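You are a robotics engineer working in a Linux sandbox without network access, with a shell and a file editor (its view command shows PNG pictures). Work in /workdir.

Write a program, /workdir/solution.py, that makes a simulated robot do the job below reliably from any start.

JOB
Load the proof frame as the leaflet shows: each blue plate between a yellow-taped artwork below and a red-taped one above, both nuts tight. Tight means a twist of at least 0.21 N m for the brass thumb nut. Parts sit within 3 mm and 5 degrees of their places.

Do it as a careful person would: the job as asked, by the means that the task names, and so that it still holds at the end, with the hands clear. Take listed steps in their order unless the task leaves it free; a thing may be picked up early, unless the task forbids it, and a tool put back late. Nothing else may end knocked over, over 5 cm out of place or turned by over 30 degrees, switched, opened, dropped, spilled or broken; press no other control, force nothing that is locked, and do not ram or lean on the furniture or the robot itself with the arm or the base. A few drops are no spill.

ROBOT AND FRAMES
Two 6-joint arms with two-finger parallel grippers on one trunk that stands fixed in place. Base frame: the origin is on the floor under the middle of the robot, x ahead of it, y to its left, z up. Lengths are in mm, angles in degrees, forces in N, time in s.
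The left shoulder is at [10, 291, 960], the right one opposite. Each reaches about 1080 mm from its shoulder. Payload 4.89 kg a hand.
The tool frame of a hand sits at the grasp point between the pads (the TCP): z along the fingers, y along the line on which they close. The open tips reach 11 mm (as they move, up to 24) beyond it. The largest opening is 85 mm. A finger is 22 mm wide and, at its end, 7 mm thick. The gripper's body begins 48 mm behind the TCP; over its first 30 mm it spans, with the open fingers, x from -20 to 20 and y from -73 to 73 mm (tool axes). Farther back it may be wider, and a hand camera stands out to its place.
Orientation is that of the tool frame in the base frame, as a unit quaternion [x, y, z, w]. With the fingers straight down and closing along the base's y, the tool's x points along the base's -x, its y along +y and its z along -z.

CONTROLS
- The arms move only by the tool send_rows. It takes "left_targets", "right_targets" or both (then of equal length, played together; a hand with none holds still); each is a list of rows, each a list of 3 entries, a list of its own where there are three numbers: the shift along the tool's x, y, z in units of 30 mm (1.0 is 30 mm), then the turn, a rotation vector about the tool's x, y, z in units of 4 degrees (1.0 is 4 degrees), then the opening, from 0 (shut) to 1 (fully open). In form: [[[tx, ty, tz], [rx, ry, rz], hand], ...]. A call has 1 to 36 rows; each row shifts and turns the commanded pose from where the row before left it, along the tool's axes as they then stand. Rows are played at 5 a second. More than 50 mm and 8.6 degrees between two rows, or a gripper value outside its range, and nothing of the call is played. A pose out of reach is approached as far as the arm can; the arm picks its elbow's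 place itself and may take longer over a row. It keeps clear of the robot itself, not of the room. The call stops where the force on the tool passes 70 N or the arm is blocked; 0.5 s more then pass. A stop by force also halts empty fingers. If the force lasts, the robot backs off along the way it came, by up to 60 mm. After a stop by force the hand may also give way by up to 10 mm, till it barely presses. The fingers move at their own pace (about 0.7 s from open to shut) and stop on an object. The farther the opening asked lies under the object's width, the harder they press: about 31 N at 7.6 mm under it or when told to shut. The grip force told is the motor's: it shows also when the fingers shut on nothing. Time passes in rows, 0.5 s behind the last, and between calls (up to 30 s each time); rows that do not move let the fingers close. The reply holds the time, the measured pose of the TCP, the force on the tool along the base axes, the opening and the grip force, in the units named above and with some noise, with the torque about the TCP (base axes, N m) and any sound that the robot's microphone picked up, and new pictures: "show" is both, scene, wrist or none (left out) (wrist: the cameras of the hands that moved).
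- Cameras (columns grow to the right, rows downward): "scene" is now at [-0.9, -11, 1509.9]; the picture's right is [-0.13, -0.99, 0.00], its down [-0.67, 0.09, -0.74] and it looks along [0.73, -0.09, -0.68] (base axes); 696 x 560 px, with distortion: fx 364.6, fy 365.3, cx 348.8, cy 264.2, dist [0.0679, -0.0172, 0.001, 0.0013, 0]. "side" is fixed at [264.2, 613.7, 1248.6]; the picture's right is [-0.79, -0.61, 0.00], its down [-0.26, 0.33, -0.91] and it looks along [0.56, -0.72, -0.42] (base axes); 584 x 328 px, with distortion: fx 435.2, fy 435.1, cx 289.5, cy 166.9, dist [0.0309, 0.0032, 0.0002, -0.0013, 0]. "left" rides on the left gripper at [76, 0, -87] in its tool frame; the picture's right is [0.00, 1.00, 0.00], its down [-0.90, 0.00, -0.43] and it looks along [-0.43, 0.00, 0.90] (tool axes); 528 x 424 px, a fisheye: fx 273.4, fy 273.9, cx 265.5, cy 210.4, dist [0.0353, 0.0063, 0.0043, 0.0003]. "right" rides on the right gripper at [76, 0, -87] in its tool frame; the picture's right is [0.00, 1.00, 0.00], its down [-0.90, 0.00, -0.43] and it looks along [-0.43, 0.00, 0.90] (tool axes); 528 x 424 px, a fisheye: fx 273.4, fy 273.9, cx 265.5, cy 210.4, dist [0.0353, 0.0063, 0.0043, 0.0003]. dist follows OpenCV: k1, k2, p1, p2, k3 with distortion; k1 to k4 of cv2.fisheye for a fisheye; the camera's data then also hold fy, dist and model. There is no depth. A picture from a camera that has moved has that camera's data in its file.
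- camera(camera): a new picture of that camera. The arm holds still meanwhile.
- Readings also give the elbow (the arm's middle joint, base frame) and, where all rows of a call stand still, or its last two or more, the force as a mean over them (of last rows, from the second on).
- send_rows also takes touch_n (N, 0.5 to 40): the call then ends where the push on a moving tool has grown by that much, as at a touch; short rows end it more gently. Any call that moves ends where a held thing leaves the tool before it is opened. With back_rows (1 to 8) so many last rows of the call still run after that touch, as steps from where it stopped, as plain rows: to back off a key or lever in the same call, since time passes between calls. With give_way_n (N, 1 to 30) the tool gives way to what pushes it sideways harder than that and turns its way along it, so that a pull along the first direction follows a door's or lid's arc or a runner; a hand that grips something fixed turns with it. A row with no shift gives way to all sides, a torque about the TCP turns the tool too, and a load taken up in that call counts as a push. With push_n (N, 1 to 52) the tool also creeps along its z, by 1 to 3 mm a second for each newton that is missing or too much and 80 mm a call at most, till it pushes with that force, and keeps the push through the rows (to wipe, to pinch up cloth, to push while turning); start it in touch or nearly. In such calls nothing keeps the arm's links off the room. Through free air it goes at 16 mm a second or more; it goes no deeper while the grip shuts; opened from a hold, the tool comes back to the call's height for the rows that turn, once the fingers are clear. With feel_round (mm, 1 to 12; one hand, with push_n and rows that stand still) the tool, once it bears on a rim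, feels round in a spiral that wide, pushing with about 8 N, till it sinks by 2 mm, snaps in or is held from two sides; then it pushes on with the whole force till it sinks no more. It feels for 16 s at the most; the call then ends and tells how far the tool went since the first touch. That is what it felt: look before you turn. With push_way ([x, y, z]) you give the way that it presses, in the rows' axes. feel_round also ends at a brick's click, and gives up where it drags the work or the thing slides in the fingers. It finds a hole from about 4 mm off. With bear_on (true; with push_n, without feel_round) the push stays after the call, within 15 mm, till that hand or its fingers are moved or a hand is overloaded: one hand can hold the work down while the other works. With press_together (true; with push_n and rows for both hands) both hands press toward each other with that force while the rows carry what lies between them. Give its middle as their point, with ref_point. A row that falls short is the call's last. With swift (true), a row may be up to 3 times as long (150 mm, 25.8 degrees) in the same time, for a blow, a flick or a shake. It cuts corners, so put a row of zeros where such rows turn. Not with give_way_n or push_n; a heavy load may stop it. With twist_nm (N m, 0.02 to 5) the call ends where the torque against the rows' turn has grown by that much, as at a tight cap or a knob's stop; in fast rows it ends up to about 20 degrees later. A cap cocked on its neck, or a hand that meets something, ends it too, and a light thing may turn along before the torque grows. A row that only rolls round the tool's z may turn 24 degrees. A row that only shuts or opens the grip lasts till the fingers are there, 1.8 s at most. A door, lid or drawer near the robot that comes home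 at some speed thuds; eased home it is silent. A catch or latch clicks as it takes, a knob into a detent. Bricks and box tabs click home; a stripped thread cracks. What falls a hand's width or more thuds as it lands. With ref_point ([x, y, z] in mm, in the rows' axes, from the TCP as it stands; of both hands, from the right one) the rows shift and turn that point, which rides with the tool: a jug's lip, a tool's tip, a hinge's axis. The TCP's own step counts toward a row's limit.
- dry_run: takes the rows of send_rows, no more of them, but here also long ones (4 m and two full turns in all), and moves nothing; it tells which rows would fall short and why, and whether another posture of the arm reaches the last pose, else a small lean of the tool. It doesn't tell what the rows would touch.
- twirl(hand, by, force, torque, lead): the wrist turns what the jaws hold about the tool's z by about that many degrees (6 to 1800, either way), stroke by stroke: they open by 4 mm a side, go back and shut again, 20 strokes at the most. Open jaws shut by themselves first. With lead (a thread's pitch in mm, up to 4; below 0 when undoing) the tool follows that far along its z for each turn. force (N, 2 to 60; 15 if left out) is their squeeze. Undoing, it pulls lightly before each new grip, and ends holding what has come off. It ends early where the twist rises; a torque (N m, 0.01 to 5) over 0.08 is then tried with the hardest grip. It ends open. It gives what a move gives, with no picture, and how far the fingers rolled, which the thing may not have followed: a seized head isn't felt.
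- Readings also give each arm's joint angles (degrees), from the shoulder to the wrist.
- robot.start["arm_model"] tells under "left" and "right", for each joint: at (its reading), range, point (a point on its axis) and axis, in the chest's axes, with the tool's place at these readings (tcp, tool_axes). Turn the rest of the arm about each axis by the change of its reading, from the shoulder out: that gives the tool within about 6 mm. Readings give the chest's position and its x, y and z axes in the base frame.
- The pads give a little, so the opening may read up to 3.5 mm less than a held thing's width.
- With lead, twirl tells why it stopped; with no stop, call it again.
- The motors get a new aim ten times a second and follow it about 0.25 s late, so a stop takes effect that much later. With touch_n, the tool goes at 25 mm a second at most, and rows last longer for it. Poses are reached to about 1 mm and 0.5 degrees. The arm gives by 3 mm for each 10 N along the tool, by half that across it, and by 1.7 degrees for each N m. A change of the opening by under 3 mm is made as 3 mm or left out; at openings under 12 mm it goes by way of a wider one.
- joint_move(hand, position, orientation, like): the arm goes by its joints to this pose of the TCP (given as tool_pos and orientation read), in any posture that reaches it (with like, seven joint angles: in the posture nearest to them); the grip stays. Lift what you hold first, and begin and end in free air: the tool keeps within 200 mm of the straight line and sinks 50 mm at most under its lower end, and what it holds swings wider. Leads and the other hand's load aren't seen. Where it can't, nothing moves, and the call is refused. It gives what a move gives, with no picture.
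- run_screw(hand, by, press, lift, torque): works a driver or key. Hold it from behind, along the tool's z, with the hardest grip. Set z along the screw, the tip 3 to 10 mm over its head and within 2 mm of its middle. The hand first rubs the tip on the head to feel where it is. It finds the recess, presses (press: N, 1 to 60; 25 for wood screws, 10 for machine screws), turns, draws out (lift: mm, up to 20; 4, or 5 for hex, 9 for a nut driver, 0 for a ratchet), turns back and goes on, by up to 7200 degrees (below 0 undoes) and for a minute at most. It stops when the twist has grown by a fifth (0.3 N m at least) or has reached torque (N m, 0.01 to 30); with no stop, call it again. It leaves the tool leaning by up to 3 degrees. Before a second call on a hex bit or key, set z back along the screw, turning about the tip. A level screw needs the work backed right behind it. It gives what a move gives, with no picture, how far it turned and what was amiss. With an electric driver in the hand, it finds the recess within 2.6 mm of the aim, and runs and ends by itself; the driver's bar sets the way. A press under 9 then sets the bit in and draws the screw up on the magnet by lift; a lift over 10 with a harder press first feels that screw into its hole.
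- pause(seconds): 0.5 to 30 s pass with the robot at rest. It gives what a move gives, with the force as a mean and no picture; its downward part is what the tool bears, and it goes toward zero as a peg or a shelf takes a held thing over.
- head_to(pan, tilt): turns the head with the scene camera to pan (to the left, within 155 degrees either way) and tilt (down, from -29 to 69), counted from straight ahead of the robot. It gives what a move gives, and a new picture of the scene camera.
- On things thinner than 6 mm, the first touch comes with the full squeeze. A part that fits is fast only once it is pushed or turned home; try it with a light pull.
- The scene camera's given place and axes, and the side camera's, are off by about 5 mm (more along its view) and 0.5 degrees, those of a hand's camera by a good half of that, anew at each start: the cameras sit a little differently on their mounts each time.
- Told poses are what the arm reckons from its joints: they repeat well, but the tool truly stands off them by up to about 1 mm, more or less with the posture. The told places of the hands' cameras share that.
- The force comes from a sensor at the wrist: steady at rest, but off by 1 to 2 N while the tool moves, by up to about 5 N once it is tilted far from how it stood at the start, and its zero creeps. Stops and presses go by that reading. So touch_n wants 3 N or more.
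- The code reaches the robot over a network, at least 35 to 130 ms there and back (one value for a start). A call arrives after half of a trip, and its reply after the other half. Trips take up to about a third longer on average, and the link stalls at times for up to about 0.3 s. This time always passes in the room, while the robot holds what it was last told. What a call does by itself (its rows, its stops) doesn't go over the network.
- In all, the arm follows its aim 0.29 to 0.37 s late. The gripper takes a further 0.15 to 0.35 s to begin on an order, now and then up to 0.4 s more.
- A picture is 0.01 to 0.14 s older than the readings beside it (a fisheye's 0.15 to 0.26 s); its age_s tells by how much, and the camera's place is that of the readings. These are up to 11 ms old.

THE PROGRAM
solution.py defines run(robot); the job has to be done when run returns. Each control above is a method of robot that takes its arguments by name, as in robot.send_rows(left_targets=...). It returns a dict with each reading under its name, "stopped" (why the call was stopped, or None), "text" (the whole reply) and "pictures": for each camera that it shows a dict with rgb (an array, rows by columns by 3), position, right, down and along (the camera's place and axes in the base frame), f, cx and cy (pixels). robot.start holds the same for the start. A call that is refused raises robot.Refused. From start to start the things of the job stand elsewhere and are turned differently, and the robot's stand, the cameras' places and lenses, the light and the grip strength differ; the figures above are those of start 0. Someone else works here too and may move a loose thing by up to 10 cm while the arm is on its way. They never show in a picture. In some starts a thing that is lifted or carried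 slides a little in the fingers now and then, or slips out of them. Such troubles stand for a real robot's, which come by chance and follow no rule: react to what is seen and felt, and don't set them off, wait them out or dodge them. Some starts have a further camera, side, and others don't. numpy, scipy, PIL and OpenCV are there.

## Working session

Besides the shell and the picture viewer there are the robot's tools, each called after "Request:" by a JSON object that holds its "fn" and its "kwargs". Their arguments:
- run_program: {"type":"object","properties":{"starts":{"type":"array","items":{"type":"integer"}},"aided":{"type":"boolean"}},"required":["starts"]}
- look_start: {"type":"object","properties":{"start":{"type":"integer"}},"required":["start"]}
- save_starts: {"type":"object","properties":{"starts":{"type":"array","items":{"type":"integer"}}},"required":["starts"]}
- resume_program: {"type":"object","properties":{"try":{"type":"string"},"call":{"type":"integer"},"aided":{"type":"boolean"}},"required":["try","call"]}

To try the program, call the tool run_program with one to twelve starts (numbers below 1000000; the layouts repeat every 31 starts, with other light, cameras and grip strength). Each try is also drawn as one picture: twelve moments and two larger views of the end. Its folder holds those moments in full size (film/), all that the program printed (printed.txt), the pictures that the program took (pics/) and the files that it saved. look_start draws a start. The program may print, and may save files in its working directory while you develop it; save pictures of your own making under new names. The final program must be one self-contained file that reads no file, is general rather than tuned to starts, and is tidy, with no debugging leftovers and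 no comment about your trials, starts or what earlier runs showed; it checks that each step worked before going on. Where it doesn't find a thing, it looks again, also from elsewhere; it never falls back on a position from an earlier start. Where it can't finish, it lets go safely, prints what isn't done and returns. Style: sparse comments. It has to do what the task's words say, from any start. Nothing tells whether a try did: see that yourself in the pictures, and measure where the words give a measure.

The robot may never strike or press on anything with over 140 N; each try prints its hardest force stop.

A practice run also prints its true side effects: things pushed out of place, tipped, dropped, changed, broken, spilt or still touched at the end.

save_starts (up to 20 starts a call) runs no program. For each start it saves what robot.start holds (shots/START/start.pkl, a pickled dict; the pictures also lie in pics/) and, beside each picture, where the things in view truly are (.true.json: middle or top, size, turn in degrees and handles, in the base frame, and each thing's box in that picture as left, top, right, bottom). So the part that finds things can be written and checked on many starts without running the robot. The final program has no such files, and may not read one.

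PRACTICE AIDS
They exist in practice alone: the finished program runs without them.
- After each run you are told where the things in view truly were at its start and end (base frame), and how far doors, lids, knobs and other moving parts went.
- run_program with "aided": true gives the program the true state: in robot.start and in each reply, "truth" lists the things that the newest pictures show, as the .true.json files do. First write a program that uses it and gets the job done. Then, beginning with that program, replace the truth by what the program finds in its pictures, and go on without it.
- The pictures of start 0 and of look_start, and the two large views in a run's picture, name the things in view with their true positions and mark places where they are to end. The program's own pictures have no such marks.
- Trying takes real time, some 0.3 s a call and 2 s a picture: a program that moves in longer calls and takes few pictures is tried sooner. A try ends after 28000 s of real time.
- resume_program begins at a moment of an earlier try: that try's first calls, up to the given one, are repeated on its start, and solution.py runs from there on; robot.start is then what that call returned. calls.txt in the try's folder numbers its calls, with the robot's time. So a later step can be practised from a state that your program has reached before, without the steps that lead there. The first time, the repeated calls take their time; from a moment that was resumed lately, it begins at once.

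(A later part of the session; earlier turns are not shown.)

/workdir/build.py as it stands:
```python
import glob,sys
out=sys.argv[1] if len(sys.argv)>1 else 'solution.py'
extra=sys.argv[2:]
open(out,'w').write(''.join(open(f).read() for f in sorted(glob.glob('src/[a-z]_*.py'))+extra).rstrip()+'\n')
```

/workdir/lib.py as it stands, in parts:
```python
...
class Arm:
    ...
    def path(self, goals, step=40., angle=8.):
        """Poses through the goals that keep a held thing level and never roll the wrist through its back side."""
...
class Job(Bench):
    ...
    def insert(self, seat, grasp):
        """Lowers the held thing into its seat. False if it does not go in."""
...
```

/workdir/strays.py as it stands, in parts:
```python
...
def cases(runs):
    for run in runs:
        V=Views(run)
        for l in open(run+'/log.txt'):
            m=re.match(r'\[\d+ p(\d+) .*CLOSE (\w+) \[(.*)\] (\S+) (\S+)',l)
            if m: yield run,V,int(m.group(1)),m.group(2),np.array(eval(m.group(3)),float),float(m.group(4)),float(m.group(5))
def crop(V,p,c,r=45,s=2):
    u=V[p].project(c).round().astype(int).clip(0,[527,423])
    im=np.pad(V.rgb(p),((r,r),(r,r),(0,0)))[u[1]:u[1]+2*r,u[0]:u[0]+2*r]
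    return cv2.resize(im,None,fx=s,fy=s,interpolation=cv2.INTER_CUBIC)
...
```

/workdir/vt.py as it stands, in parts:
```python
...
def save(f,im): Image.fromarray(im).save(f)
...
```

```bash
cd /workdir && cat src/g_job.py
```

```text
# ---------------------------------------------------------------- the job

# The parts' seats on the base, in the order of the leaflet.
SEATS = {'meter': [flat(0, 0, FLOOR)],
         'pin': [flat(x, HOLE_Y, DECK - 16) for x in PIN_HOLES],
         'yellow': [flat(x, 0, DECK) for x in PEDESTALS],
         'blue': [flat(x, 0, DECK + 3) for x in PEDESTALS],
         'red': [flat(x, 0, DECK + 4) for x in PEDESTALS],
         'lid': [flat(0, 0, DECK + 7)],
         'nut': [flat(x, 0, STUD_TOP - 8.5) for x in STUDS]}
# How high above its seat a part may be let go, being well into its holes.
ENGAGED = {'meter': 4, 'pin': 8, 'yellow': 9, 'blue': 9, 'red': 8.5, 'lid': 6, 'nut': 4}
NUT_HOME = DECK + 15.5
PROOF_TWIST, LAST_TWIST = .24, .35
ATTEMPTS = 8


class Job(Bench):

    def ways_to_lie(self, kind, T, step=15):
        return [T @ flat(0, 0, 0, yaw) for yaw in (range(0, 360, step) if kind in ROUND else (0,))]

    def best_grasp(self, thing, goals, exact, hands=HANDS, holding=False):
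        """The cheapest way to take a thing and set it down at one of the goals, or None."""
        width = SIZE[thing.kind][1]
        here = self.relief(thing)
        there = self.relief(thing, *LAYERS) if exact and thing.kind in LAYERS else here
        goals, extra = np.array([T for T, _ in goals]), np.array([cost for _, cost in goals])
        best = Grasp(np.inf, *[None] * 5)
        for hand in hands:
            if holding:
                tools, holds, openings, costs = [self.arm.T], self.arm.hold[None], [width + 10], np.zeros(1)
                crowding = {0: 0.}
            else:
                tools, holds, openings, costs = grasps(thing, self.arm.level, self.front)
                costs = costs + strain(hand, tools, self.wall) + 6 * (hand != self.arm.hand)
                crowding = {}
            if exact and thing.kind in LAYERS:
                costs = np.where(np.abs(holds[:, 2, 1]) < .1, costs, np.inf)
            rows = np.flatnonzero(np.isfinite(costs))
            ends = goals @ (holds[rows] if exact or thing.kind in ROUND else levelled(holds[rows]))[:, None]
            totals = costs[rows, None] + extra + strain(hand, ends, self.wall - 6 * holding, 4 - 4 * holding)
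            for row, column in zip(*np.unravel_index(np.argsort(totals, axis=None), totals.shape)):
                i, total = rows[row], totals[row, column]
                if total >= best.cost:
                    break
                if i not in crowding:
                    crowding[i] = here.crowding(tools[i], openings[i], width)
                total += crowding[i]
                if total < best.cost:
                    total += there.crowding(ends[row, column], width + 10, width)
                if total < best.cost:
                    best = Grasp(total, hand, tools[i], holds[i], openings[i], goals[column])
        return best if best.hand else None

    def to_seat(self, thing, seat, **options):
        return self.best_grasp(thing, [(T, 0) for T in self.ways_to_lie(thing.kind, self.base.T @ seat)], True, **options)

    def to_rest(self, thing, seat, **options):
        """A way to a free spot from which the thing can go to its seat with a fresh grip."""
        kind, spots = thing.kind, []
        if kind in LAYERS:
            spots += [rack.T @ flat(x, 0, RAIL_TOP, yaw) for rack in self.fixtures if rack.kind == 'rack'
                      for x in range(-105, 106, 15) for yaw in (-90, 90)]
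        elif kind == 'lid':
            spots += [stand.T @ flat(0, y, RAIL_TOP, yaw) for stand in self.fixtures if stand.kind == 'stand'
                      for y in (0, -14) for yaw in (0, 180)]
            spots += [rack.T @ flat(x, 0, RAIL_TOP, yaw) for rack in self.fixtures
                      if rack.kind == 'rack' and rack.T[1, 3] > self.base.T[1, 3]
                      for x in (-110, -90, -65) for yaw in (-90, 90)]
        elif kind == 'pin':
            spots += [self.holder.T @ pose((x, 0, 0)) for x in SOCKETS]
        else:
            spots += [flat(self.holder.T[0, 3] + x, self.base.T[1, 3] + y, self.arm.level)
                      for x in (-45, -15, 15) for y in range(-240, 241, 30)]
        relief = self.relief(thing, *['holder'] * (kind == 'pin'))
        spots = [T for T in spots if relief.bears(Thing(kind, T))]
        for _ in range(8):
            goals = [(way, .05 * (apart(T, self.base.T @ seat) + apart(T, thing.T)))
                     for T in spots for way in self.ways_to_lie(kind, T, 45)]
            grasp = goals and self.best_grasp(thing, goals, False, **options)
            if not grasp:
                break
            was, thing.T = thing.T, grasp.goal
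            onward = self.to_seat(thing, seat)
            thing.T = was
            if onward:
                return grasp
            spots = [T for T in spots if apart(T, grasp.goal) > 20 or (T - grasp.goal)[0, 0] ** 2 + (T - grasp.goal)[1, 0] ** 2 > 3]
        return None

    def cost_to_take(self, thing, relief):
        tools, _, openings, costs = grasps(thing, self.arm.level, self.front)
        costs = costs + np.minimum(*(strain(hand, tools, self.wall + 4, 6) for hand in HANDS))
        for i in np.argsort(costs)[:np.isfinite(costs).sum()]:
            crowding = relief.crowding(tools[i], openings[i], SIZE[thing.kind][1])
            if np.isfinite(crowding):
                return costs[i] + 2 * crowding
        return np.inf

    def to_push(self, point, way, relief):
        for hand, tools in itertools.product(self.hands(), pushing_tools(point, way)):
            if (np.isfinite(strain(hand, tools, self.wall)).all()
                    and all(np.isfinite(relief.crowding(tool, 0, 0)) for tool in tools[::2])):
                return Push(hand, tools, way[-1])
        return None

    def to_slide(self, thing):
        """The first of the pushes that bring a sheet to where it can be taken, or None.

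        The thin plate has to overhang the bench's edge for that."""
        level, relief = self.arm.level, self.relief(thing)
        obstacles = np.vstack([P[::7] for other in self.things() if other is not thing and other.T[2, 3] < level + 3
                               for P in top_points(other)])
        obstacles = np.unique((obstacles[:, :2] / 2).round(), axis=0) * 2
        obstacles = np.c_[obstacles, np.full(len(obstacles), level)]
        low = max(self.front + 22, self.holder.T[0, 3] - 60), self.wall - 150
        high = self.holder.T[0, 3] + 360, self.wall + 690
        order, visited = itertools.count(), set()
        queue = [(0, 0, 0, None, None, [flat(*thing.T[:2, 3], level, yaw_of(thing.T))])]
        best, least = None, np.inf
        while queue and queue[0][0] < least and len(visited) < 600:
            _, _, cost, first, point, way = heapq.heappop(queue)
            T = way[-1]
            cell = *(T[:2, 3] // 8), yaw_of(T) % 180 // 8
            if point is not None:
                push = cell not in visited and self.to_push(point, way, relief)
                if not push:
                    continue
                first = first or push
                total = cost + self.cost_to_take(Thing(thing.kind, T), relief)
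                if total < least:
                    best, least = first, total
            visited.add(cell)
            for point, way in slides(T, obstacles):
                T, onward = way[-1], cost + 30 + 1.5 * len(way)
                if (T[:2, 3] > low).all() and (T[:2, 3] < high).all():
                    left = 1.5 * (T[0, 3] - low[0]) + 60 * abs(T[1, 0]) if thing.kind == 'blue' else 20
                    heapq.heappush(queue, (onward + left, next(order), onward, first, point, way))
        return best

    def plan(self, thing, seat):
        """A grasp for the thing, a push if it has to be slid first, or None."""
        slidable = thing.kind in LAYERS and on_bench(thing, self.arm.level)
        shallow = slidable and tilt_of(thing.T) < 3
        first, second = (self.to_rest, self.to_seat) if shallow else (self.to_seat, self.to_rest)
        grasp = first(thing, seat) or second(thing, seat)
        if grasp or not slidable:
            return grasp
        if thing.kind == 'blue' and np.isinf(self.front):
            self.find_front()
            return self.plan(thing, seat)
        return self.to_slide(thing)

    def inspect(self, thing, plan):
        """Measures a thing from close by, with the hand that is to take it."""
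        arm = self.use(plan.hand if plan else self.nearest_hand(thing.T[:3, 3]))
        if thing.kind == 'lid':
            views = [self.look_from(apply(thing.T, (x, 0, 0)) + (-25, 0, 115), most_lean=30) for x in (-110, 110)]
            self.check_base(views)
        elif not isinstance(plan, Grasp):
            views = [self.look_from(thing.T[:3, 3] + (-20, 0, 130), most_lean=30)]
        else:
            self.travel(raised(plan.tool, 65), plan.opening)
            views = [arm.look()]
        target = self.holder if thing.kind == 'pin' else thing
        T, share = refit(views, target.kind, target.T)
        if share < .6:
            for T, _ in find(views[0], target.kind, target.T[2, 3], target.T[:2, 3], 30, least=.5)[:1]:
                T, share = refit(views, target.kind, T)
        if share < .6:
            if thing.kind != 'pin':
                self.loose.remove(thing)
            raise Trouble(f'the {NAME[thing.kind]} is not where it was')
        if thing.kind == 'pin':
            for pin in self.known('pin'):
                pin.T = T @ inverse(target.T) @ pin.T
        target.T = facing_its_holes(views, T) if thing.kind == 'lid' else T

    def touch_bench(self, T):
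        """Sets the fingertips down on the bench, which they should meet at the tool pose T."""
        if self.arm.feel(raised(T, 4), 5, 4) or not self.arm.feel(raised(T, -5), 3, 1):
            raise Trouble('the bench is not felt where it should be')

    def push(self, thing, push):
        arm = self.use(push.hand)
        self.travel(raised(push.tools[0], CLEAR_LIFT), 0)
        self.touch_bench(push.tools[0])
        glide = (arm.T - push.tools[0])[2, 3] - .5
        way = [raised(T, glide) for T in push.tools]
        arm.play(arm.path(way, 7.5, 5.) + way[-1:], touch_n=12)
        thing.T = push.goal
        self.follow(raised(arm.aim, CLEAR_LIFT))

    def pinch_off_bench(self, grasp, width):
        """Closes the jaws with their tips gliding on the bench."""
        arm = self.arm

        def growth(opening):
            return tip_length(max(opening, width)) - tip_length(grasp.opening)

        self.touch_bench(nudge(grasp.tool, [0, 0, growth(width), 0, 0, 0]))
        openings = np.repeat(np.arange(grasp.opening, width - 4, -3.2), 3)
        arm.play([nudge(raised(arm.aim, .5), [0, 0, -growth(opening), 0, 0, 0]) for opening in openings], openings)

    def approach(self, thing, seat):
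        """Looks at a thing, and slides it if need be, till there is a grasp for it."""
        looked_with = None
        for _ in range(25):
            plan = self.plan(thing, seat)
            if looked_with and not plan:
                break
            if plan and plan.hand == looked_with:
                if isinstance(plan, Grasp):
                    return plan
                self.push(thing, plan)
            self.inspect(thing, plan)
            looked_with = self.arm.hand
        raise Trouble(f'there is no way to take the {NAME[thing.kind]}')

    def take(self, thing, seat):
        """Grips a thing and lifts it."""
        grasp = self.approach(thing, seat)
        arm, width = self.use(grasp.hand), SIZE[thing.kind][1]
        self.travel(raised(grasp.tool, CLEAR_LIFT), grasp.opening)
        if apply(grasp.tool, gripper_points(round(width)))[:, 2].min() < arm.level + 1.5 and grasp.tool[0, 3] > self.front:
            self.pinch_off_bench(grasp, width)
        elif arm.feel(grasp.tool, 5, 4):
            raise Trouble(f'something is in the way at the {NAME[thing.kind]}')
        arm.grip(0, 5)
        if abs(arm.opening - width) > 4:
            raise Trouble(f'the grip missed the {NAME[thing.kind]}')
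        # The jaws centre the thing; along them it stays where it was.
        slip = (inverse(grasp.tool) @ arm.T)[:3, 3] * [1, 0, 1]
        arm.held, arm.hold = thing, grasp.hold @ pose(slip)
        self.loose.remove(thing)
        self.follow(raised(arm.aim, 15), touch_n=12)
        self.follow(raised(arm.aim, 15), rest=2)
        self.check_hold()

    def check_hold(self):
        """Measures how the held thing lies in the fingers. Returns the picture."""
        arm, kind = self.arm, self.arm.held.kind
        if abs(arm.opening - SIZE[kind][1]) > 5:
            raise Trouble(f'the {NAME[kind]} slipped out')
        view = arm.look()
        if kind in LAYERS:
            T, share = max((refit([view], kind, arm.carried(), reaches) for reaches in ((8, 4, 2), (30, 16, 8, 4, 2))),
                           key=lambda f: f[1])
            if share > .55:
                arm.hold = inverse(T) @ arm.T
        return view

    def release(self):
        arm = self.arm
        thing, thing.T = arm.held, arm.carried()
        arm.grip(arm.opening + 10, 5)
        arm.held = None
        self.loose.append(thing)
        self.follow(raised(arm.aim, 65), rest=2)

    def set_aside(self, seat):
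        arm = self.arm
        grasp = self.to_rest(arm.held, seat, hands=[arm.hand], holding=True)
        if not grasp:
            raise Trouble(f'there is no room for the {NAME[arm.held.kind]}')
        tool = grasp.goal @ (arm.hold if arm.held.kind in ROUND else levelled(arm.hold))
        self.travel(raised(tool, CLEAR_LIFT))
        arm.feel(raised(tool, -10), 4, 2)
        thing = arm.held
        self.release()
        thing.T = flat(*thing.T[:2, 3], grasp.goal[2, 3], yaw_of(thing.T))

    def insert(self, seat, grasp):
        """Lowers the held thing into its seat. False if it does not go in."""
        arm, kind = self.arm, self.arm.held.kind
        seat = inverse(self.base.T) @ grasp.goal

        def goal():
            return self.base.T @ seat @ arm.hold

        def height():
            return (arm.T - goal())[2, 3]

        self.travel(raised(goal(), CLEAR_LIFT))
        for spiral in (3.5, 6, 10):
            if not self.check_base([self.check_hold()]):
                self.find_base()
                self.travel(raised(goal(), CLEAR_LIFT))
            if not self.to_seat(arm.held, seat, hands=[arm.hand], holding=True):
                return False
            self.follow(raised(goal(), 29), rest=2)
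            arm.feel(raised(goal(), -3), 4.5, 2)
            if height() > (ENGAGED[kind] if kind in LAYERS else 2):
                arm.press(9, feel_round=spiral)
            if height() < ENGAGED[kind] and abs(arm.opening - SIZE[kind][1]) < 5:
                return True
            self.follow(raised(arm.aim, CLEAR_LIFT - height()))
            self.follow(raised(goal(), CLEAR_LIFT), rest=2)
        return False

    def lies_right(self, thing, seat):
        """Whether a part that has just been let go is seen in its seat."""
        T = self.base.T @ seat
        if thing.kind == 'pin':
            return True
        if thing.kind == 'lid':
            view = self.look_from(T[:3, 3] + (-50, 0, 155))
            T, share = fit([view], T, OUTLINE['lid'], (0, 1, 2, 4, 5))
        else:
            T, share = refit([self.arm.look()], thing.kind, T)
        error = inverse(self.base.T @ seat) @ T
        if share > .5:
            thing.T = T
        ends = apply(error, [(x * SIZE[thing.kind][0], 0, 0) for x in (-.43, .43)])
        return share > .5 and norm(error[:2, 3]) < 2.5 and ends[:, 2].max() < 5.5

    def open_seats(self, kind):
        filled = [seat for other, seat in self.seated if other == kind]
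        return [seat for seat in SEATS[kind] if all(apart(seat, other) > 1 for other in filled)]

    def bring(self, kind):
        """Brings one part to its seat, or a step nearer to it."""
        seats = self.open_seats(kind)
        if len(self.known(kind)) < len(seats):
            self.sweep(kind, self.last_seen)
        end = max if self.arm.hand == 'left' else min
        thing = end(self.known(kind), key=lambda thing: thing.T[1, 3])
        seat = end(seats, key=lambda seat: (self.base.T @ seat)[1, 3])
        self.last_seen = thing.T[:3, 3]
        self.take(thing, seat)
        grasp = self.to_seat(thing, seat, hands=[self.arm.hand], holding=True)
        if not (grasp and self.insert(seat, grasp)):
            self.set_aside(seat)
            return
        self.release()
        if not self.lies_right(thing, seat):
            raise Trouble(f'the {NAME[kind]} is not in its seat')
        self.loose.remove(thing)
        self.seated.append((kind, seat))

    def recover(self):
        """Frees the hand after a trouble and looks round afresh."""
        arm = self.arm
        if arm.held and abs(arm.opening - SIZE[arm.held.kind][1]) < 5:
            self.set_aside(self.open_seats(arm.held.kind)[0])
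        else:
            if arm.held:
                self.last_seen = arm.T[:3, 3]
            arm.held = None
            if arm.asked < arm.opening - 2 or arm.opening < 5:
                arm.grip(arm.opening + 10, 5)
        self.scan(self.look_from(np.r_[self.last_seen[:2] + (-40, 0), arm.level + 210], most_lean=10))

    def attempt(self, step, *arguments):
        """Runs a step. After a trouble it puts things in order for the next attempt."""
        for action in (functools.partial(step, *arguments), self.recover):
            try:
                return action()
            except (Trouble, self.robot.Refused) as trouble:
                print(f'Trying again: {trouble}')

    def load(self):
        for kind in SEATS:
            self.last_seen = self.base.T[:3, 3] - (100, 0, 0)
            for _ in range(len(SEATS[kind]) + ATTEMPTS):
                if self.open_seats(kind):
                    self.attempt(self.bring, kind)
            if self.open_seats(kind):
                raise Trouble(f'a {NAME[kind]} would not go into its seat')
        for _ in range(ATTEMPTS):
            for seat in self.slack_nuts()[:1]:
                self.attempt(self.tighten, seat)

    def slack_nuts(self):
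        slack = [seat for seat in SEATS['nut'] if all(apart(seat, other) > 1 for other in self.tight)]
        return sorted(slack, key=lambda seat: apart(self.base.T @ seat, self.arm.T))

    def left_to_do(self):
        parts = [f'{len(self.open_seats(kind))} x {NAME[kind]}' for kind in SEATS if self.open_seats(kind)]
        return parts + [f'tightening {len(self.slack_nuts())} x thumb nut'] * bool(self.slack_nuts())

    def nut_home(self, seat):
        return self.base.T @ flat(*seat[:2, 3], NUT_HOME)

    def over_nut(self, seat):
        """The hand, and its most upright pose, for turning a nut that is home."""
        p = apply(self.nut_home(seat), (0, 0, 4.5 + tip_length(SIZE['nut'][1])))
        for lean in range(12):
            for hand in self.hands():
                back = (SHOULDER[hand] - p)[:2]
                T = nudge(hand_pose(p - 18 * UP, 0, lean * back / norm(back)), [0, 0, -18, 0, 0, 0])
                if spare_reach(hand, T, 20) > 3:
                    return hand, T
        raise Trouble('a stud is out of reach')

    def nut_gap(self, seat):
        """How far a nut is seen to stand above its home."""
        self.travel(raised(self.over_nut(seat)[1], 50), 44)
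        view = self.arm.look()
        self.check_base([view])
        T, share = fit([view], raised(self.nut_home(seat), 4), OUTLINE['nut'], (2,))
        if share < .25:
            raise Trouble('a thumb nut is not seen on its stud')
        return np.clip((T - self.nut_home(seat))[2, 3], 0, 8)

    def tighten(self, seat):
        """Runs a nut down and proves its twist."""
        arm = self.use(self.over_nut(seat)[0])
        gap = self.nut_gap(seat)
        home = self.over_nut(seat)[1]
        self.follow(raised(home, gap + 20), rest=1)
        if arm.feel(raised(home, gap), 5, 4):
            raise Trouble('something is in the way at a thumb nut')
        for _ in range(6):
            arm.command('twirl', hand=arm.hand, by=1080, lead=1.25, torque=.2)
            arm.asked = arm.opening
            T = raised(home, max((arm.T - home)[2, 3], 0))
            if (arm.stopped or (T - home)[2, 3] < 1) and self.wrench(T, PROOF_TWIST):
                self.wrench(T, LAST_TWIST)
                break
        else:
            raise Trouble('a thumb nut does not get tight')
        if self.nut_gap(seat) > 3:
            raise Trouble('a thumb nut has stuck above the lid')
        self.tight.append(seat)

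    def wrench(self, T, twist):
        """Turns a nut slowly with the hardest grip. True if it bore the twist."""
        arm = self.arm
        arm.move(nudge(T, [0, 0, 0, 0, 0, -20]), rest=1)
        unloaded = arm.moment
        arm.grip(0, 6)
        if abs(arm.opening - SIZE['nut'][1]) > 4:
            raise Trouble('a thumb nut is not on its stud')
        twist += np.clip((arm.moment - unloaded) @ T[:3, 2], -.1, .1)
        slipped = arm.play([nudge(arm.aim, [0, 0, 0, 0, 0, 2 * k]) for k in range(1, 36)], twist_nm=float(twist))
        arm.grip(44, 5)
        return not slipped

    def clear(self):
        """Lets go of whatever is held and takes the hands away."""
        arm = self.arm
        with contextlib.suppress(Trouble, self.robot.Refused):
            if arm.held:
                self.set_aside(self.open_seats(arm.held.kind)[0])
        with contextlib.suppress(Trouble, self.robot.Refused):
            if arm.held:
                arm.feel(raised(arm.aim, arm.level - 5 - arm.lowest(arm.aim)))
                self.release()
            self.travel(PARKED[arm.hand], 85)


def run(robot):
    job = Job(robot)
    try:
        job.survey()
        job.load()
    except (Trouble, robot.Refused) as trouble:
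        print(f'Stopped: {trouble}')
    job.clear()
    to_do = job.left_to_do()
    print('Not done: ' + ', '.join(to_do) if to_do else 'The frame is loaded and both nuts are tight.')
```

```bash
cd /workdir && cat dbg.py rv.py strays.py t_stray.py tmp/t2.py tmp/drops.py; ls runs
```

```text
import time as _time, traceback as _tb, pickle as _pk
np.set_printoptions(precision=1, suppress=True, linewidth=200)
_LOG = []
_N = {'calls': 0, 'pics': 0, 'clock': 0}
def log(*a):
    line = f"[{_N['calls']} p{_N['pics']} {_N['clock']:.0f}s] " + ' '.join(str(x) for x in a)
    open('log.txt', 'a').write(line + '\n')
def _p(T): return f"{T[:3,3]} y{yaw_of(T):.1f} t{tilt_of(T):.1f}"
def _t(T):
    y, l = yaw_and_lean(T); return f"{T[:3,3]} y{y:.0f} l{l}"
class _Robot:
    def __init__(s, r): s.r = r; s.start = r.start; s.Refused = r.Refused
    def __getattr__(s, name):
        def call(**kw):
            rep = getattr(s.r, name)(**kw); _N['calls'] += 1; _N['clock'] = rep.get('clock', _N['clock'])
            _N['pics'] += len(rep.get('pictures') or {})
            if rep.get('pictures'): _N['truth'] = rep.get('truth')
            opts = {k: v for k, v in kw.items() if 'targets' not in k and k != 'push_way'}
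            if rep.get('stopped') or name == 'twirl':
                h = kw.get('hand') or ('left' if 'left_targets' in kw else 'right')
                log('   ', name, opts, rep[h + '_tool_pos'], 'F', rep[h + '_force'], 'op', rep[h + '_opening'], str(rep.get('stopped'))[:110], rep.get('fingers rolled', ''))
            extra = [l for l in rep.get('text', '').split('\n') if any(w in l.lower() for w in ('sound', 'heard', 'thud', 'short', 'reach'))]
            if extra: log('    TEXT', extra)
            return rep
        return call
def _wrap(cls, name, after=None, before=None):
    f = getattr(cls, name)
    def g(self, *a, **k):
        if before: log(before(self, *a, **k))
        r = f(self, *a, **k)
        if after:
            s = after(self, r, *a, **k)
            if s: log(s)
        return r
    setattr(cls, name, g)
_refit = refit
_QUIET = [0]
def refit(views, kind, T, reaches=(8, 4, 2)):
    r = _refit(views, kind, T, reaches)
    if not _QUIET[0]:
        d = inverse(T) @ r[0]; log('  refit', kind, _p(r[0]), 'd', d[:3, 3], turn_vector(d[:3, :3]), round(r[1], 2))
    return r
_find = find
def find(view, kind, *a, **k):
    _QUIET[0] += 1; r = _find(view, kind, *a, **k); _QUIET[0] -= 1
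    if r and (_N['calls'] > 45 or kind in ('base', 'lid', 'holder')): log('  find', kind, [f'{_p(T)} s{s:.2f}' for T, s in r])
    return r
_wrap(Bench, 'calibrate', lambda s, r: f'calibrated {s.arm.hand} {s.arm.mount[:3,3]} base {_p(s.base.T)}')
_wrap(Bench, 'survey', lambda s, r: 'survey ' + '; '.join(f'{t.kind} {_p(t.T)}' for t in s.fixtures + s.loose if t.kind != 'pin'))
_wrap(Bench, 'check_base', lambda s, r, *v: f'  base {r} {_p(s.base.T)}')
_wrap(Bench, 'sweep', None, lambda s, *a: f'SWEEP {a}')
_wrap(Job, 'plan', lambda s, g, t, seat: 'NO PLAN' if not g else f'PUSH {t.kind} {_p(t.T)} -> {g.hand} {_t(g.tools[0])} goal {_p(g.goal)}' if isinstance(g, Push) else f'plan {t.kind} {_p(t.T)} -> {g.hand} c{g.cost:.0f} {_t(g.tool)} o{g.opening:.0f} hold{g.hold[:3,3]} goal {_p(g.goal)}')
_wrap(Job, 'take', lambda s, r, t, seat: f'  took {t.kind} op {s.arm.opening} hold {s.arm.hold[:3,3]}')
_wrap(Job, 'set_aside', None, lambda s, *a: 'SET ASIDE')
_wrap(Job, 'recover', None, lambda s, *a: 'RECOVER')
def _ins(s, r, seat, g):
    if not s.arm.held: return
    e = inverse(g.goal) @ s.arm.carried(); return f'  insert {r} err {e[:3,3]} {turn_vector(e[:3,:3])}'
_wrap(Job, 'insert', _ins)
_wrap(Job, 'lies_right', lambda s, r, t, seat: f'  lies_right {t.kind} {r} {(inverse(s.base.T @ seat) @ t.T)[:3,3]}')
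_wrap(Job, 'wrench', lambda s, r, T, tw: f'  wrench {tw} {r} z {s.arm.T[2,3]:.1f}')
_wrap(Job, 'nut_gap', lambda s, r, seat: f'  nut gap {r:.1f}')
def _lk(s, v):
    with open('views.pkl', 'ab') as f: _pk.dump((_N['pics'], s.hand, s.T, s.mount, s.opening, s.held and s.held.kind, s.hold), f)
_wrap(Arm, 'look', _lk)
def _save(s, step, *a):
    th = lambda t: (t.kind, t.T)
    st = dict(call=_N['calls'], hand=s.arm.hand, arms={h: (a.mount, a.level, a.asked) for h, a in s.arms.items()}, base=s.base.T, fixtures=[th(t) for t in s.fixtures],
              loose=[th(t) for t in s.loose], seated=s.seated, tight=s.tight, wall=s.wall, front=s.front)
    with open('states.pkl', 'ab') as f: _pk.dump(st, f)
    return f'== {step.__name__} {a[0] if isinstance(a[0], str) else a[0][:3, 3]}'
_wrap(Job, 'attempt', None, _save)
def _restore(robot, folder, call):
    with open(f'/workdir/{folder}/states.pkl', 'rb') as f:
        st = _pk.load(f)
        while st['call'] != call: st = _pk.load(f)
    robot.start['pictures'] = {h: robot.r.camera(camera=h)['pictures'][h] for h in HANDS}
    j = Job(robot); _N['calls'] = call + 2; _N['pics'] = 2
    for h, a in j.arms.items(): a.mount, a.level, a.asked = st['arms'][h]
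    j.arm = j.arms[st['hand']]; j.base = Thing('base', st['base'])
    j.fixtures, j.loose = ([Thing(*t) for t in st[k]] for k in ('fixtures', 'loose'))
    j.holder = [t for t in j.fixtures if t.kind == 'holder'][0]
    j.seated, j.tight, j.wall, j.front = st['seated'], st['tight'], st['wall'], st['front']
    j.last_seen = j.base.T[:3, 3]
    return j
_T = Trouble.__init__
def _ti(self, *a): log('TROUBLE', *a); _T(self, *a)
Trouble.__init__ = _ti
_run = run
def run(robot):
    t0 = _time.time()
    try: _run(_Robot(robot))
    except Exception: log(_tb.format_exc()); raise
    finally: log('end', round(_time.time() - t0), 'cpu', round(_time.process_time()))
"""load views of a run: V=views('runs/016_start0'); V[p] -> View"""
import glob,json,pickle,numpy as np
from PIL import Image
from lib import *
class Views:
    def __init__(s,run):
        s.files=[f for f in sorted(glob.glob(run+'/pics/*.png')) if '/000_' not in f]; s.meta={}
        with open(run+'/views.pkl','rb') as f:
            while True:
                try: m=pickle.load(f); s.meta[m[0]]=m
                except EOFError: break
        s.files=s.files[len(s.files)-max(s.meta):] if len(s.files)>max(s.meta) else s.files
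    def rgb(s,p): return np.array(Image.open(s.files[p-1]).convert('RGB'))
    def __getitem__(s,p):
        d=json.load(open(s.files[p-1][:-3]+'json')); d['rgb']=s.rgb(p)
        if p not in s.meta: return View(d)
        m=s.meta[p]; return View(d,m[2],m[3],m[4])
if __name__=='__main__':
    import sys,ds
    V=Views(sys.argv[1]); ps=[int(a) for a in sys.argv[2:]]
    ds.mont([V.rgb(p) for p in ps],'tmp/m.png',min(3,len(ps)),ps,s=1 if len(ps)<=4 else .8)
"""the close views of dropped round things"""
import re,glob
from rv import *
def cases(runs):
    for run in runs:
        V=Views(run)
        for l in open(run+'/log.txt'):
            m=re.match(r'\[\d+ p(\d+) .*CLOSE (\w+) \[(.*)\] (\S+) (\S+)',l)
            if m: yield run,V,int(m.group(1)),m.group(2),np.array(eval(m.group(3)),float),float(m.group(4)),float(m.group(5))
def crop(V,p,c,r=45,s=2):
    u=V[p].project(c).round().astype(int).clip(0,[527,423])
    im=np.pad(V.rgb(p),((r,r),(r,r),(0,0)))[u[1]:u[1]+2*r,u[0]:u[0]+2*r]
    return cv2.resize(im,None,fx=s,fy=s,interpolation=cv2.INTER_CUBIC)
if __name__=='__main__':
    import sys
    rows=[np.hstack([crop(V,q,c) for q in range(p-3,p+1)]) for run,V,p,k,c,t,y in cases(sys.argv[1:])]
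    if len(rows)%2: rows.append(rows[0]*0)
    Image.fromarray(np.vstack([np.hstack(rows[i:i+2]) for i in range(0,len(rows),2)])).save('tmp/m.png')
import sys,time,pickle
from strays import *
def state(run):
    k=run.split('start')[1]; src='runs/022_start9' if k=='9' else 'runs/024_start'+k
    st=pickle.load(open(src+'/states.pkl','rb')); return st
def relief(st): return Relief([Thing('base',st['base'])]+[Thing(*t) for t in st['fixtures']],st['base'][2,3])
def desc(kind,T): return f"{apply(T,(0,0,SIZE[kind][2]/2)).round(1)} t{tilt_of(T):.0f} h{np.degrees(np.arctan2(T[1,2],T[0,2])):.0f}"
def draw(V,p,kind,T,c,r=45,s=2):
    im=crop(V,p,c,r,s).copy(); u0=V[p].project(c).round().astype(int).clip(0,[527,423])
    for z,col in ((0,(255,0,0)),(SIZE[kind][2],(0,255,0))):
        u=(V[p].project(apply(T,(0,0,z)))-u0+r+.5)*s; cv2.circle(im,tuple(u.round().astype(int)),2,col,-1)
    return im
if __name__=='__main__':
    rows=[]
    for run,V,p,kind,c,t,y in cases(sorted(glob.glob('runs/029*')+glob.glob('runs/03[0-2]*'))):
        st=state(run); R=relief(st); t0=time.time()
        views=[V[q] for q in (p-2,p-1,p)]
        f=locate(views,kind,R.guesses(kind,c[:2]+(3.3,-4.1),20,2))
        T,s=f[0]; m=apply(T,(0,0,SIZE[kind][2]/2))
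        other=[(a,b) for a,b in f[1:] if a[:3,2]@T[:3,2]<0][:1]
        print(run[5:8],kind,c,t,'->',desc(kind,T),'err',(m-c).round(1),f'{s:.2f}','| flipped',[f'{b:.2f}' for a,b in other],f'{time.time()-t0:.1f}s')
        rows.append(draw(V,p,kind,T,c) if t else draw(V,p-1,kind,T,c))
    while len(rows)%8: rows.append(rows[0]*0)
    Image.fromarray(np.vstack([np.hstack(rows[i:i+8]) for i in range(0,len(rows),8)])).save('tmp/m.png')
import sys; sys.path.insert(0,'.')
from t_stray import *
def changes(before, after):
    a, b = (np.log(cv2.GaussianBlur(v.rgb, (0, 0), .7) + .15) for v in (before, after))
    drift = cv2.medianBlur(np.clip((b - a) * 200 + 128, 0, 255).astype(np.uint8), 21) / 200 - .64
    b = b - drift.astype(np.float32); k = np.ones((3, 3))
    excess = np.maximum(b - cv2.dilate(a, k), cv2.erode(a, k) - b).max(2)
    return np.clip(excess / .12, 0, 1) * after.mask
rows=[]
for run in sys.argv[1:]:
    V=Views(run); S=Views('runs/024_start'+run.split('start')[1]); n=max(V.meta); row=[]
    for p in range(n-3,n+1):
        q=min((q for q in S.meta if q<18 and S.meta[q][1]==V.meta[p][1]),key=lambda q:norm(S.meta[q][2][:3,3]-V.meta[p][2][:3,3]))
        d=inverse(S.meta[q][2])@V.meta[p][2]; print(p,q,d[:3,3].round(1),turn_vector(d[:3,:3]).round(2))
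        if p in (n-3,n-1): row+=[V.rgb(p)[:300,60:470],(np.dstack([changes(S[q],V[p])]*3)*255).astype(np.uint8)[:300,60:470]]
    rows.append(np.hstack(row))
Image.fromarray(np.vstack(rows)).save('tmp/m.png')
def go(job):
    rng = np.random.default_rng(int(job.base.T[0, 3] * 10 + job.base.T[1, 3]))
    NM = {'pin': 'register pin', 'nut': 'brass thumb nut', 'meter': 'orange light meter'}
    def truths(kind):
        t = _N['truth']; t = t['things'] if isinstance(t, dict) else t
        return [x for x in t if x['name'] == NM[kind]]
    def slip(kind, i):
        if not job.known(kind): job.sweep(kind)
        thing = job.known(kind)[0]; seat = SEATS[kind][i]
        job.look_from(thing.T[:3, 3] + (0, 0, 200), most_lean=10); before = [np.array(x['centre']) for x in truths(kind)]
        job.take(thing, seat); arm = job.arm
        goal = raised(job.to_seat(thing, seat, hands=[arm.hand], holding=True).goal @ arm.hold, CLEAR_LIFT)
        h = job.headroom([goal]); a, b = job.at_height(arm.aim, h), job.at_height(goal, h)
        job.follow(a)
        way = arm.path([b], 26, 7); n = len(way); k = int(rng.uniform(-1, n - .5))
        way += [way[-1]] * 3
        arm.play(way, [0] * k + [SIZE[kind][1] + 20] * (n + 3 - k)); arm.held = None
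        p = way[min(k + 2, n)][:3, 3]
        job.look_from(np.r_[p[:2] + (-40, 0), arm.level + 210], most_lean=10)
        new = [x for x in truths(kind) if all(norm(np.array(x['centre']) - b) > 3 for b in before)]
        log('slip', kind, 'row', k, 'of', n, p, '->', [(x['centre'], x['tilt']) for x in new])
        for x in new[:1]:
            c = np.r_[x['centre'][:2], arm.level]
            if abs(x['centre'][2] - 770) > 40: continue
            job.use(job.nearest_hand(c + (0, 0, 75)))
            for off in ((20, -70, 78), (20, 70, 78), (70, 0, 78)):
                job.look_from(c + off, most_lean=30)
            log('CLOSE', kind, x['centre'], x['tilt'], x['yaw'])
    for kind, i in [('pin', i) for i in range(4)] + [('meter', 0), ('nut', 0), ('nut', 1)]:
        try: slip(kind, i)
        except Trouble: job.arm.held = None; job.arm.grip(50, 5)
    for hand in HANDS[::-1]:
        job.use(hand)
        for y in (10, 170): job.look_from(job.base.T[:3, 3] + (-25, y * SIDE[hand], 190))
002_start1
003_start0
004_start0
005_start0
006_start0
007_start0
007_start1
007_start11
007_start13
007_start3
007_start6
007_start7
007_start9
008_start0
009_start1
009_start11
009_start3
009_start6
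009_start7
009_start9
010_start0
011_start0
012_start0
013_start0
014_start0
015_start0
016_start0
016_start1
017_start2
017_start3
017_start4
017_start6
018_start3
019_start3
020_start3
021_start3
022_start11
022_start15
022_start3
022_start4
022_start7
022_start9
023_start9
024_start1
024_start10
024_start11
024_start5
024_start8
024_start9
025_start5
026_start5
027_start9
028_start9
029_start11
030_start1
031_start8
032_start10
```

View /workdir/start0/pics/000_scene.png

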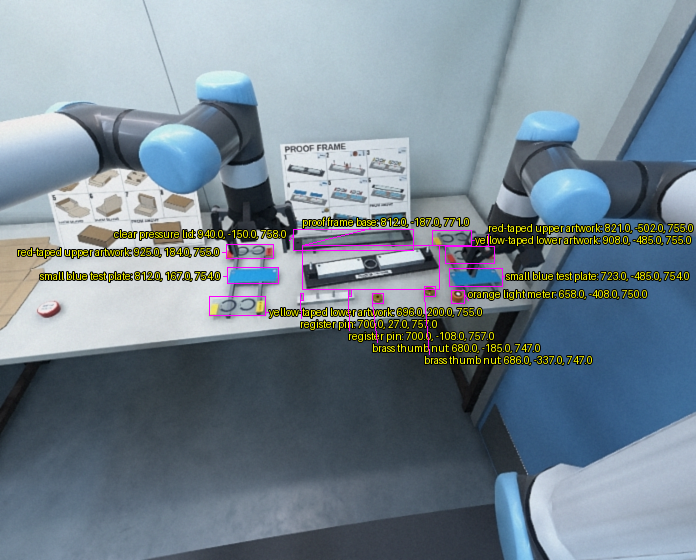

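```bash
cd /workdir && grep -h " slip " runs/029*/log.txt runs/03[0-2]*/log.txt | cut -c1-170; python build.py lib.py; cat > tmp/t3.py <<'E'
import sys; sys.path.insert(0,'.')
from strays import *
rows=[]
for run,V,p,k,c,t,y in cases(sorted(glob.glob('runs/029*')+glob.glob('runs/03[0-2]*'))):
    if k=='pin': rows.append(np.hstack([crop(V,q,c,36,2) for q in range(p-2,p+1)]))
Image.fromarray(np.vstack([np.hstack(rows[i:i+3]) for i in range(0,15,3)])).save('tmp/m.png')
E
python tmp/t3.py
```

```text
[53 p6 105s] slip pin row 4 of 12 [ 788.  -160.6  830.6] -> [([752.0, -187.0, 744.0], 90)]
[81 p13 142s] slip pin row 5 of 7 [ 839.7 -246.2  828.8] -> [([810.0, -229.0, 786.0], 0)]
[109 p20 179s] slip pin row 3 of 10 [ 781.  -235.5  829.4] -> [([721.0, -239.0, 744.0], 90)]
[137 p27 218s] slip pin row 9 of 15 [ 801.3 -361.3  830.1] -> [([786.0, -321.0, 770.0], 0)]
[167 p34 260s] slip meter row 1 of 13 [ 700.5 -316.   819. ] -> [([674.0, -330.0, 750.0], 0)]
[196 p41 300s] slip nut row 11 of 14 [835.2 -97.4 844.3] -> [([823.0, -118.0, 778.0], 8)]
[53 p6 104s] slip pin row 8 of 12 [ 781.9 -258.   827.8] -> [([689.0, -229.0, 744.0], 90)]
[81 p13 139s] slip pin row 3 of 5 [ 793.  -147.9  827.8] -> [([771.0, -126.0, 770.0], 0)]
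[109 p20 174s] slip pin row 2 of 5 [795.8 -80.  827.2] -> [([718.0, -95.0, 744.0], 90)]
[137 p27 214s] slip pin row 5 of 11 [773.6  39.5 827.8] -> [([757.0, 58.0, 744.0], 90)]
[169 p34 269s] slip meter row 6 of 13 [ 760.8 -103.4  816.4] -> [([741.0, -99.0, 750.0], 0)]
[198 p41 306s] slip nut row 2 of 5 [ 804.6 -296.5  842.7] -> [([764.0, -336.0, 755.0], 90)]
[52 p6 103s] slip pin row 3 of 13 [765.7 -50.5 829. ] -> [([730.0, -86.0, 744.0], 90)]
[81 p13 147s] slip pin row 3 of 6 [ 836.4 -107.9  828.8] -> [([785.0, -91.0, 770.0], 0)]
[109 p20 185s] slip pin row 2 of 9 [ 774.9 -105.2  828. ] -> [([765.0, -40.0, 744.0], 90)]
[137 p27 227s] slip pin row 7 of 14 [ 793.8 -206.2  829. ] -> [([776.0, -161.0, 770.0], 0)]
[167 p34 271s] slip meter row 3 of 13 [754.7 -26.8 817.7] -> [([738.0, 7.0, 750.0], 0)]
[196 p41 317s] slip nut row 2 of 17 [ 746.4 -242.5  843.6] -> [([723.0, -341.0, 747.0], 180)]
[225 p48 358s] slip nut row 6 of 8 [ 814.  -323.4  843.4] -> []
[52 p6 102s] slip pin row 5 of 13 [782.5 -58.2 829.1] -> [([744.0, -65.0, 744.0], 90)]
[81 p13 144s] slip pin row 2 of 7 [ 800.  -122.9  827.7] -> [([718.0, -98.0, 744.0], 90)]
[109 p20 182s] slip pin row 7 of 10 [ 845.2 -214.6  828.1] -> [([749.0, -199.0, 744.0], 90)]
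[137 p27 223s] slip pin row 15 of 16 [ 853.5 -334.6  828.8] -> [([843.0, -312.0, 786.0], 0)]
[167 p34 266s] slip meter row 6 of 13 [ 774.9 -165.6  817.5] -> [([745.0, -140.0, 750.0], 0)]
[197 p41 306s] slip nut row 7 of 9 [814.7  -0.2 842.4] -> [([803.0, -23.0, 778.0], 8)]
```

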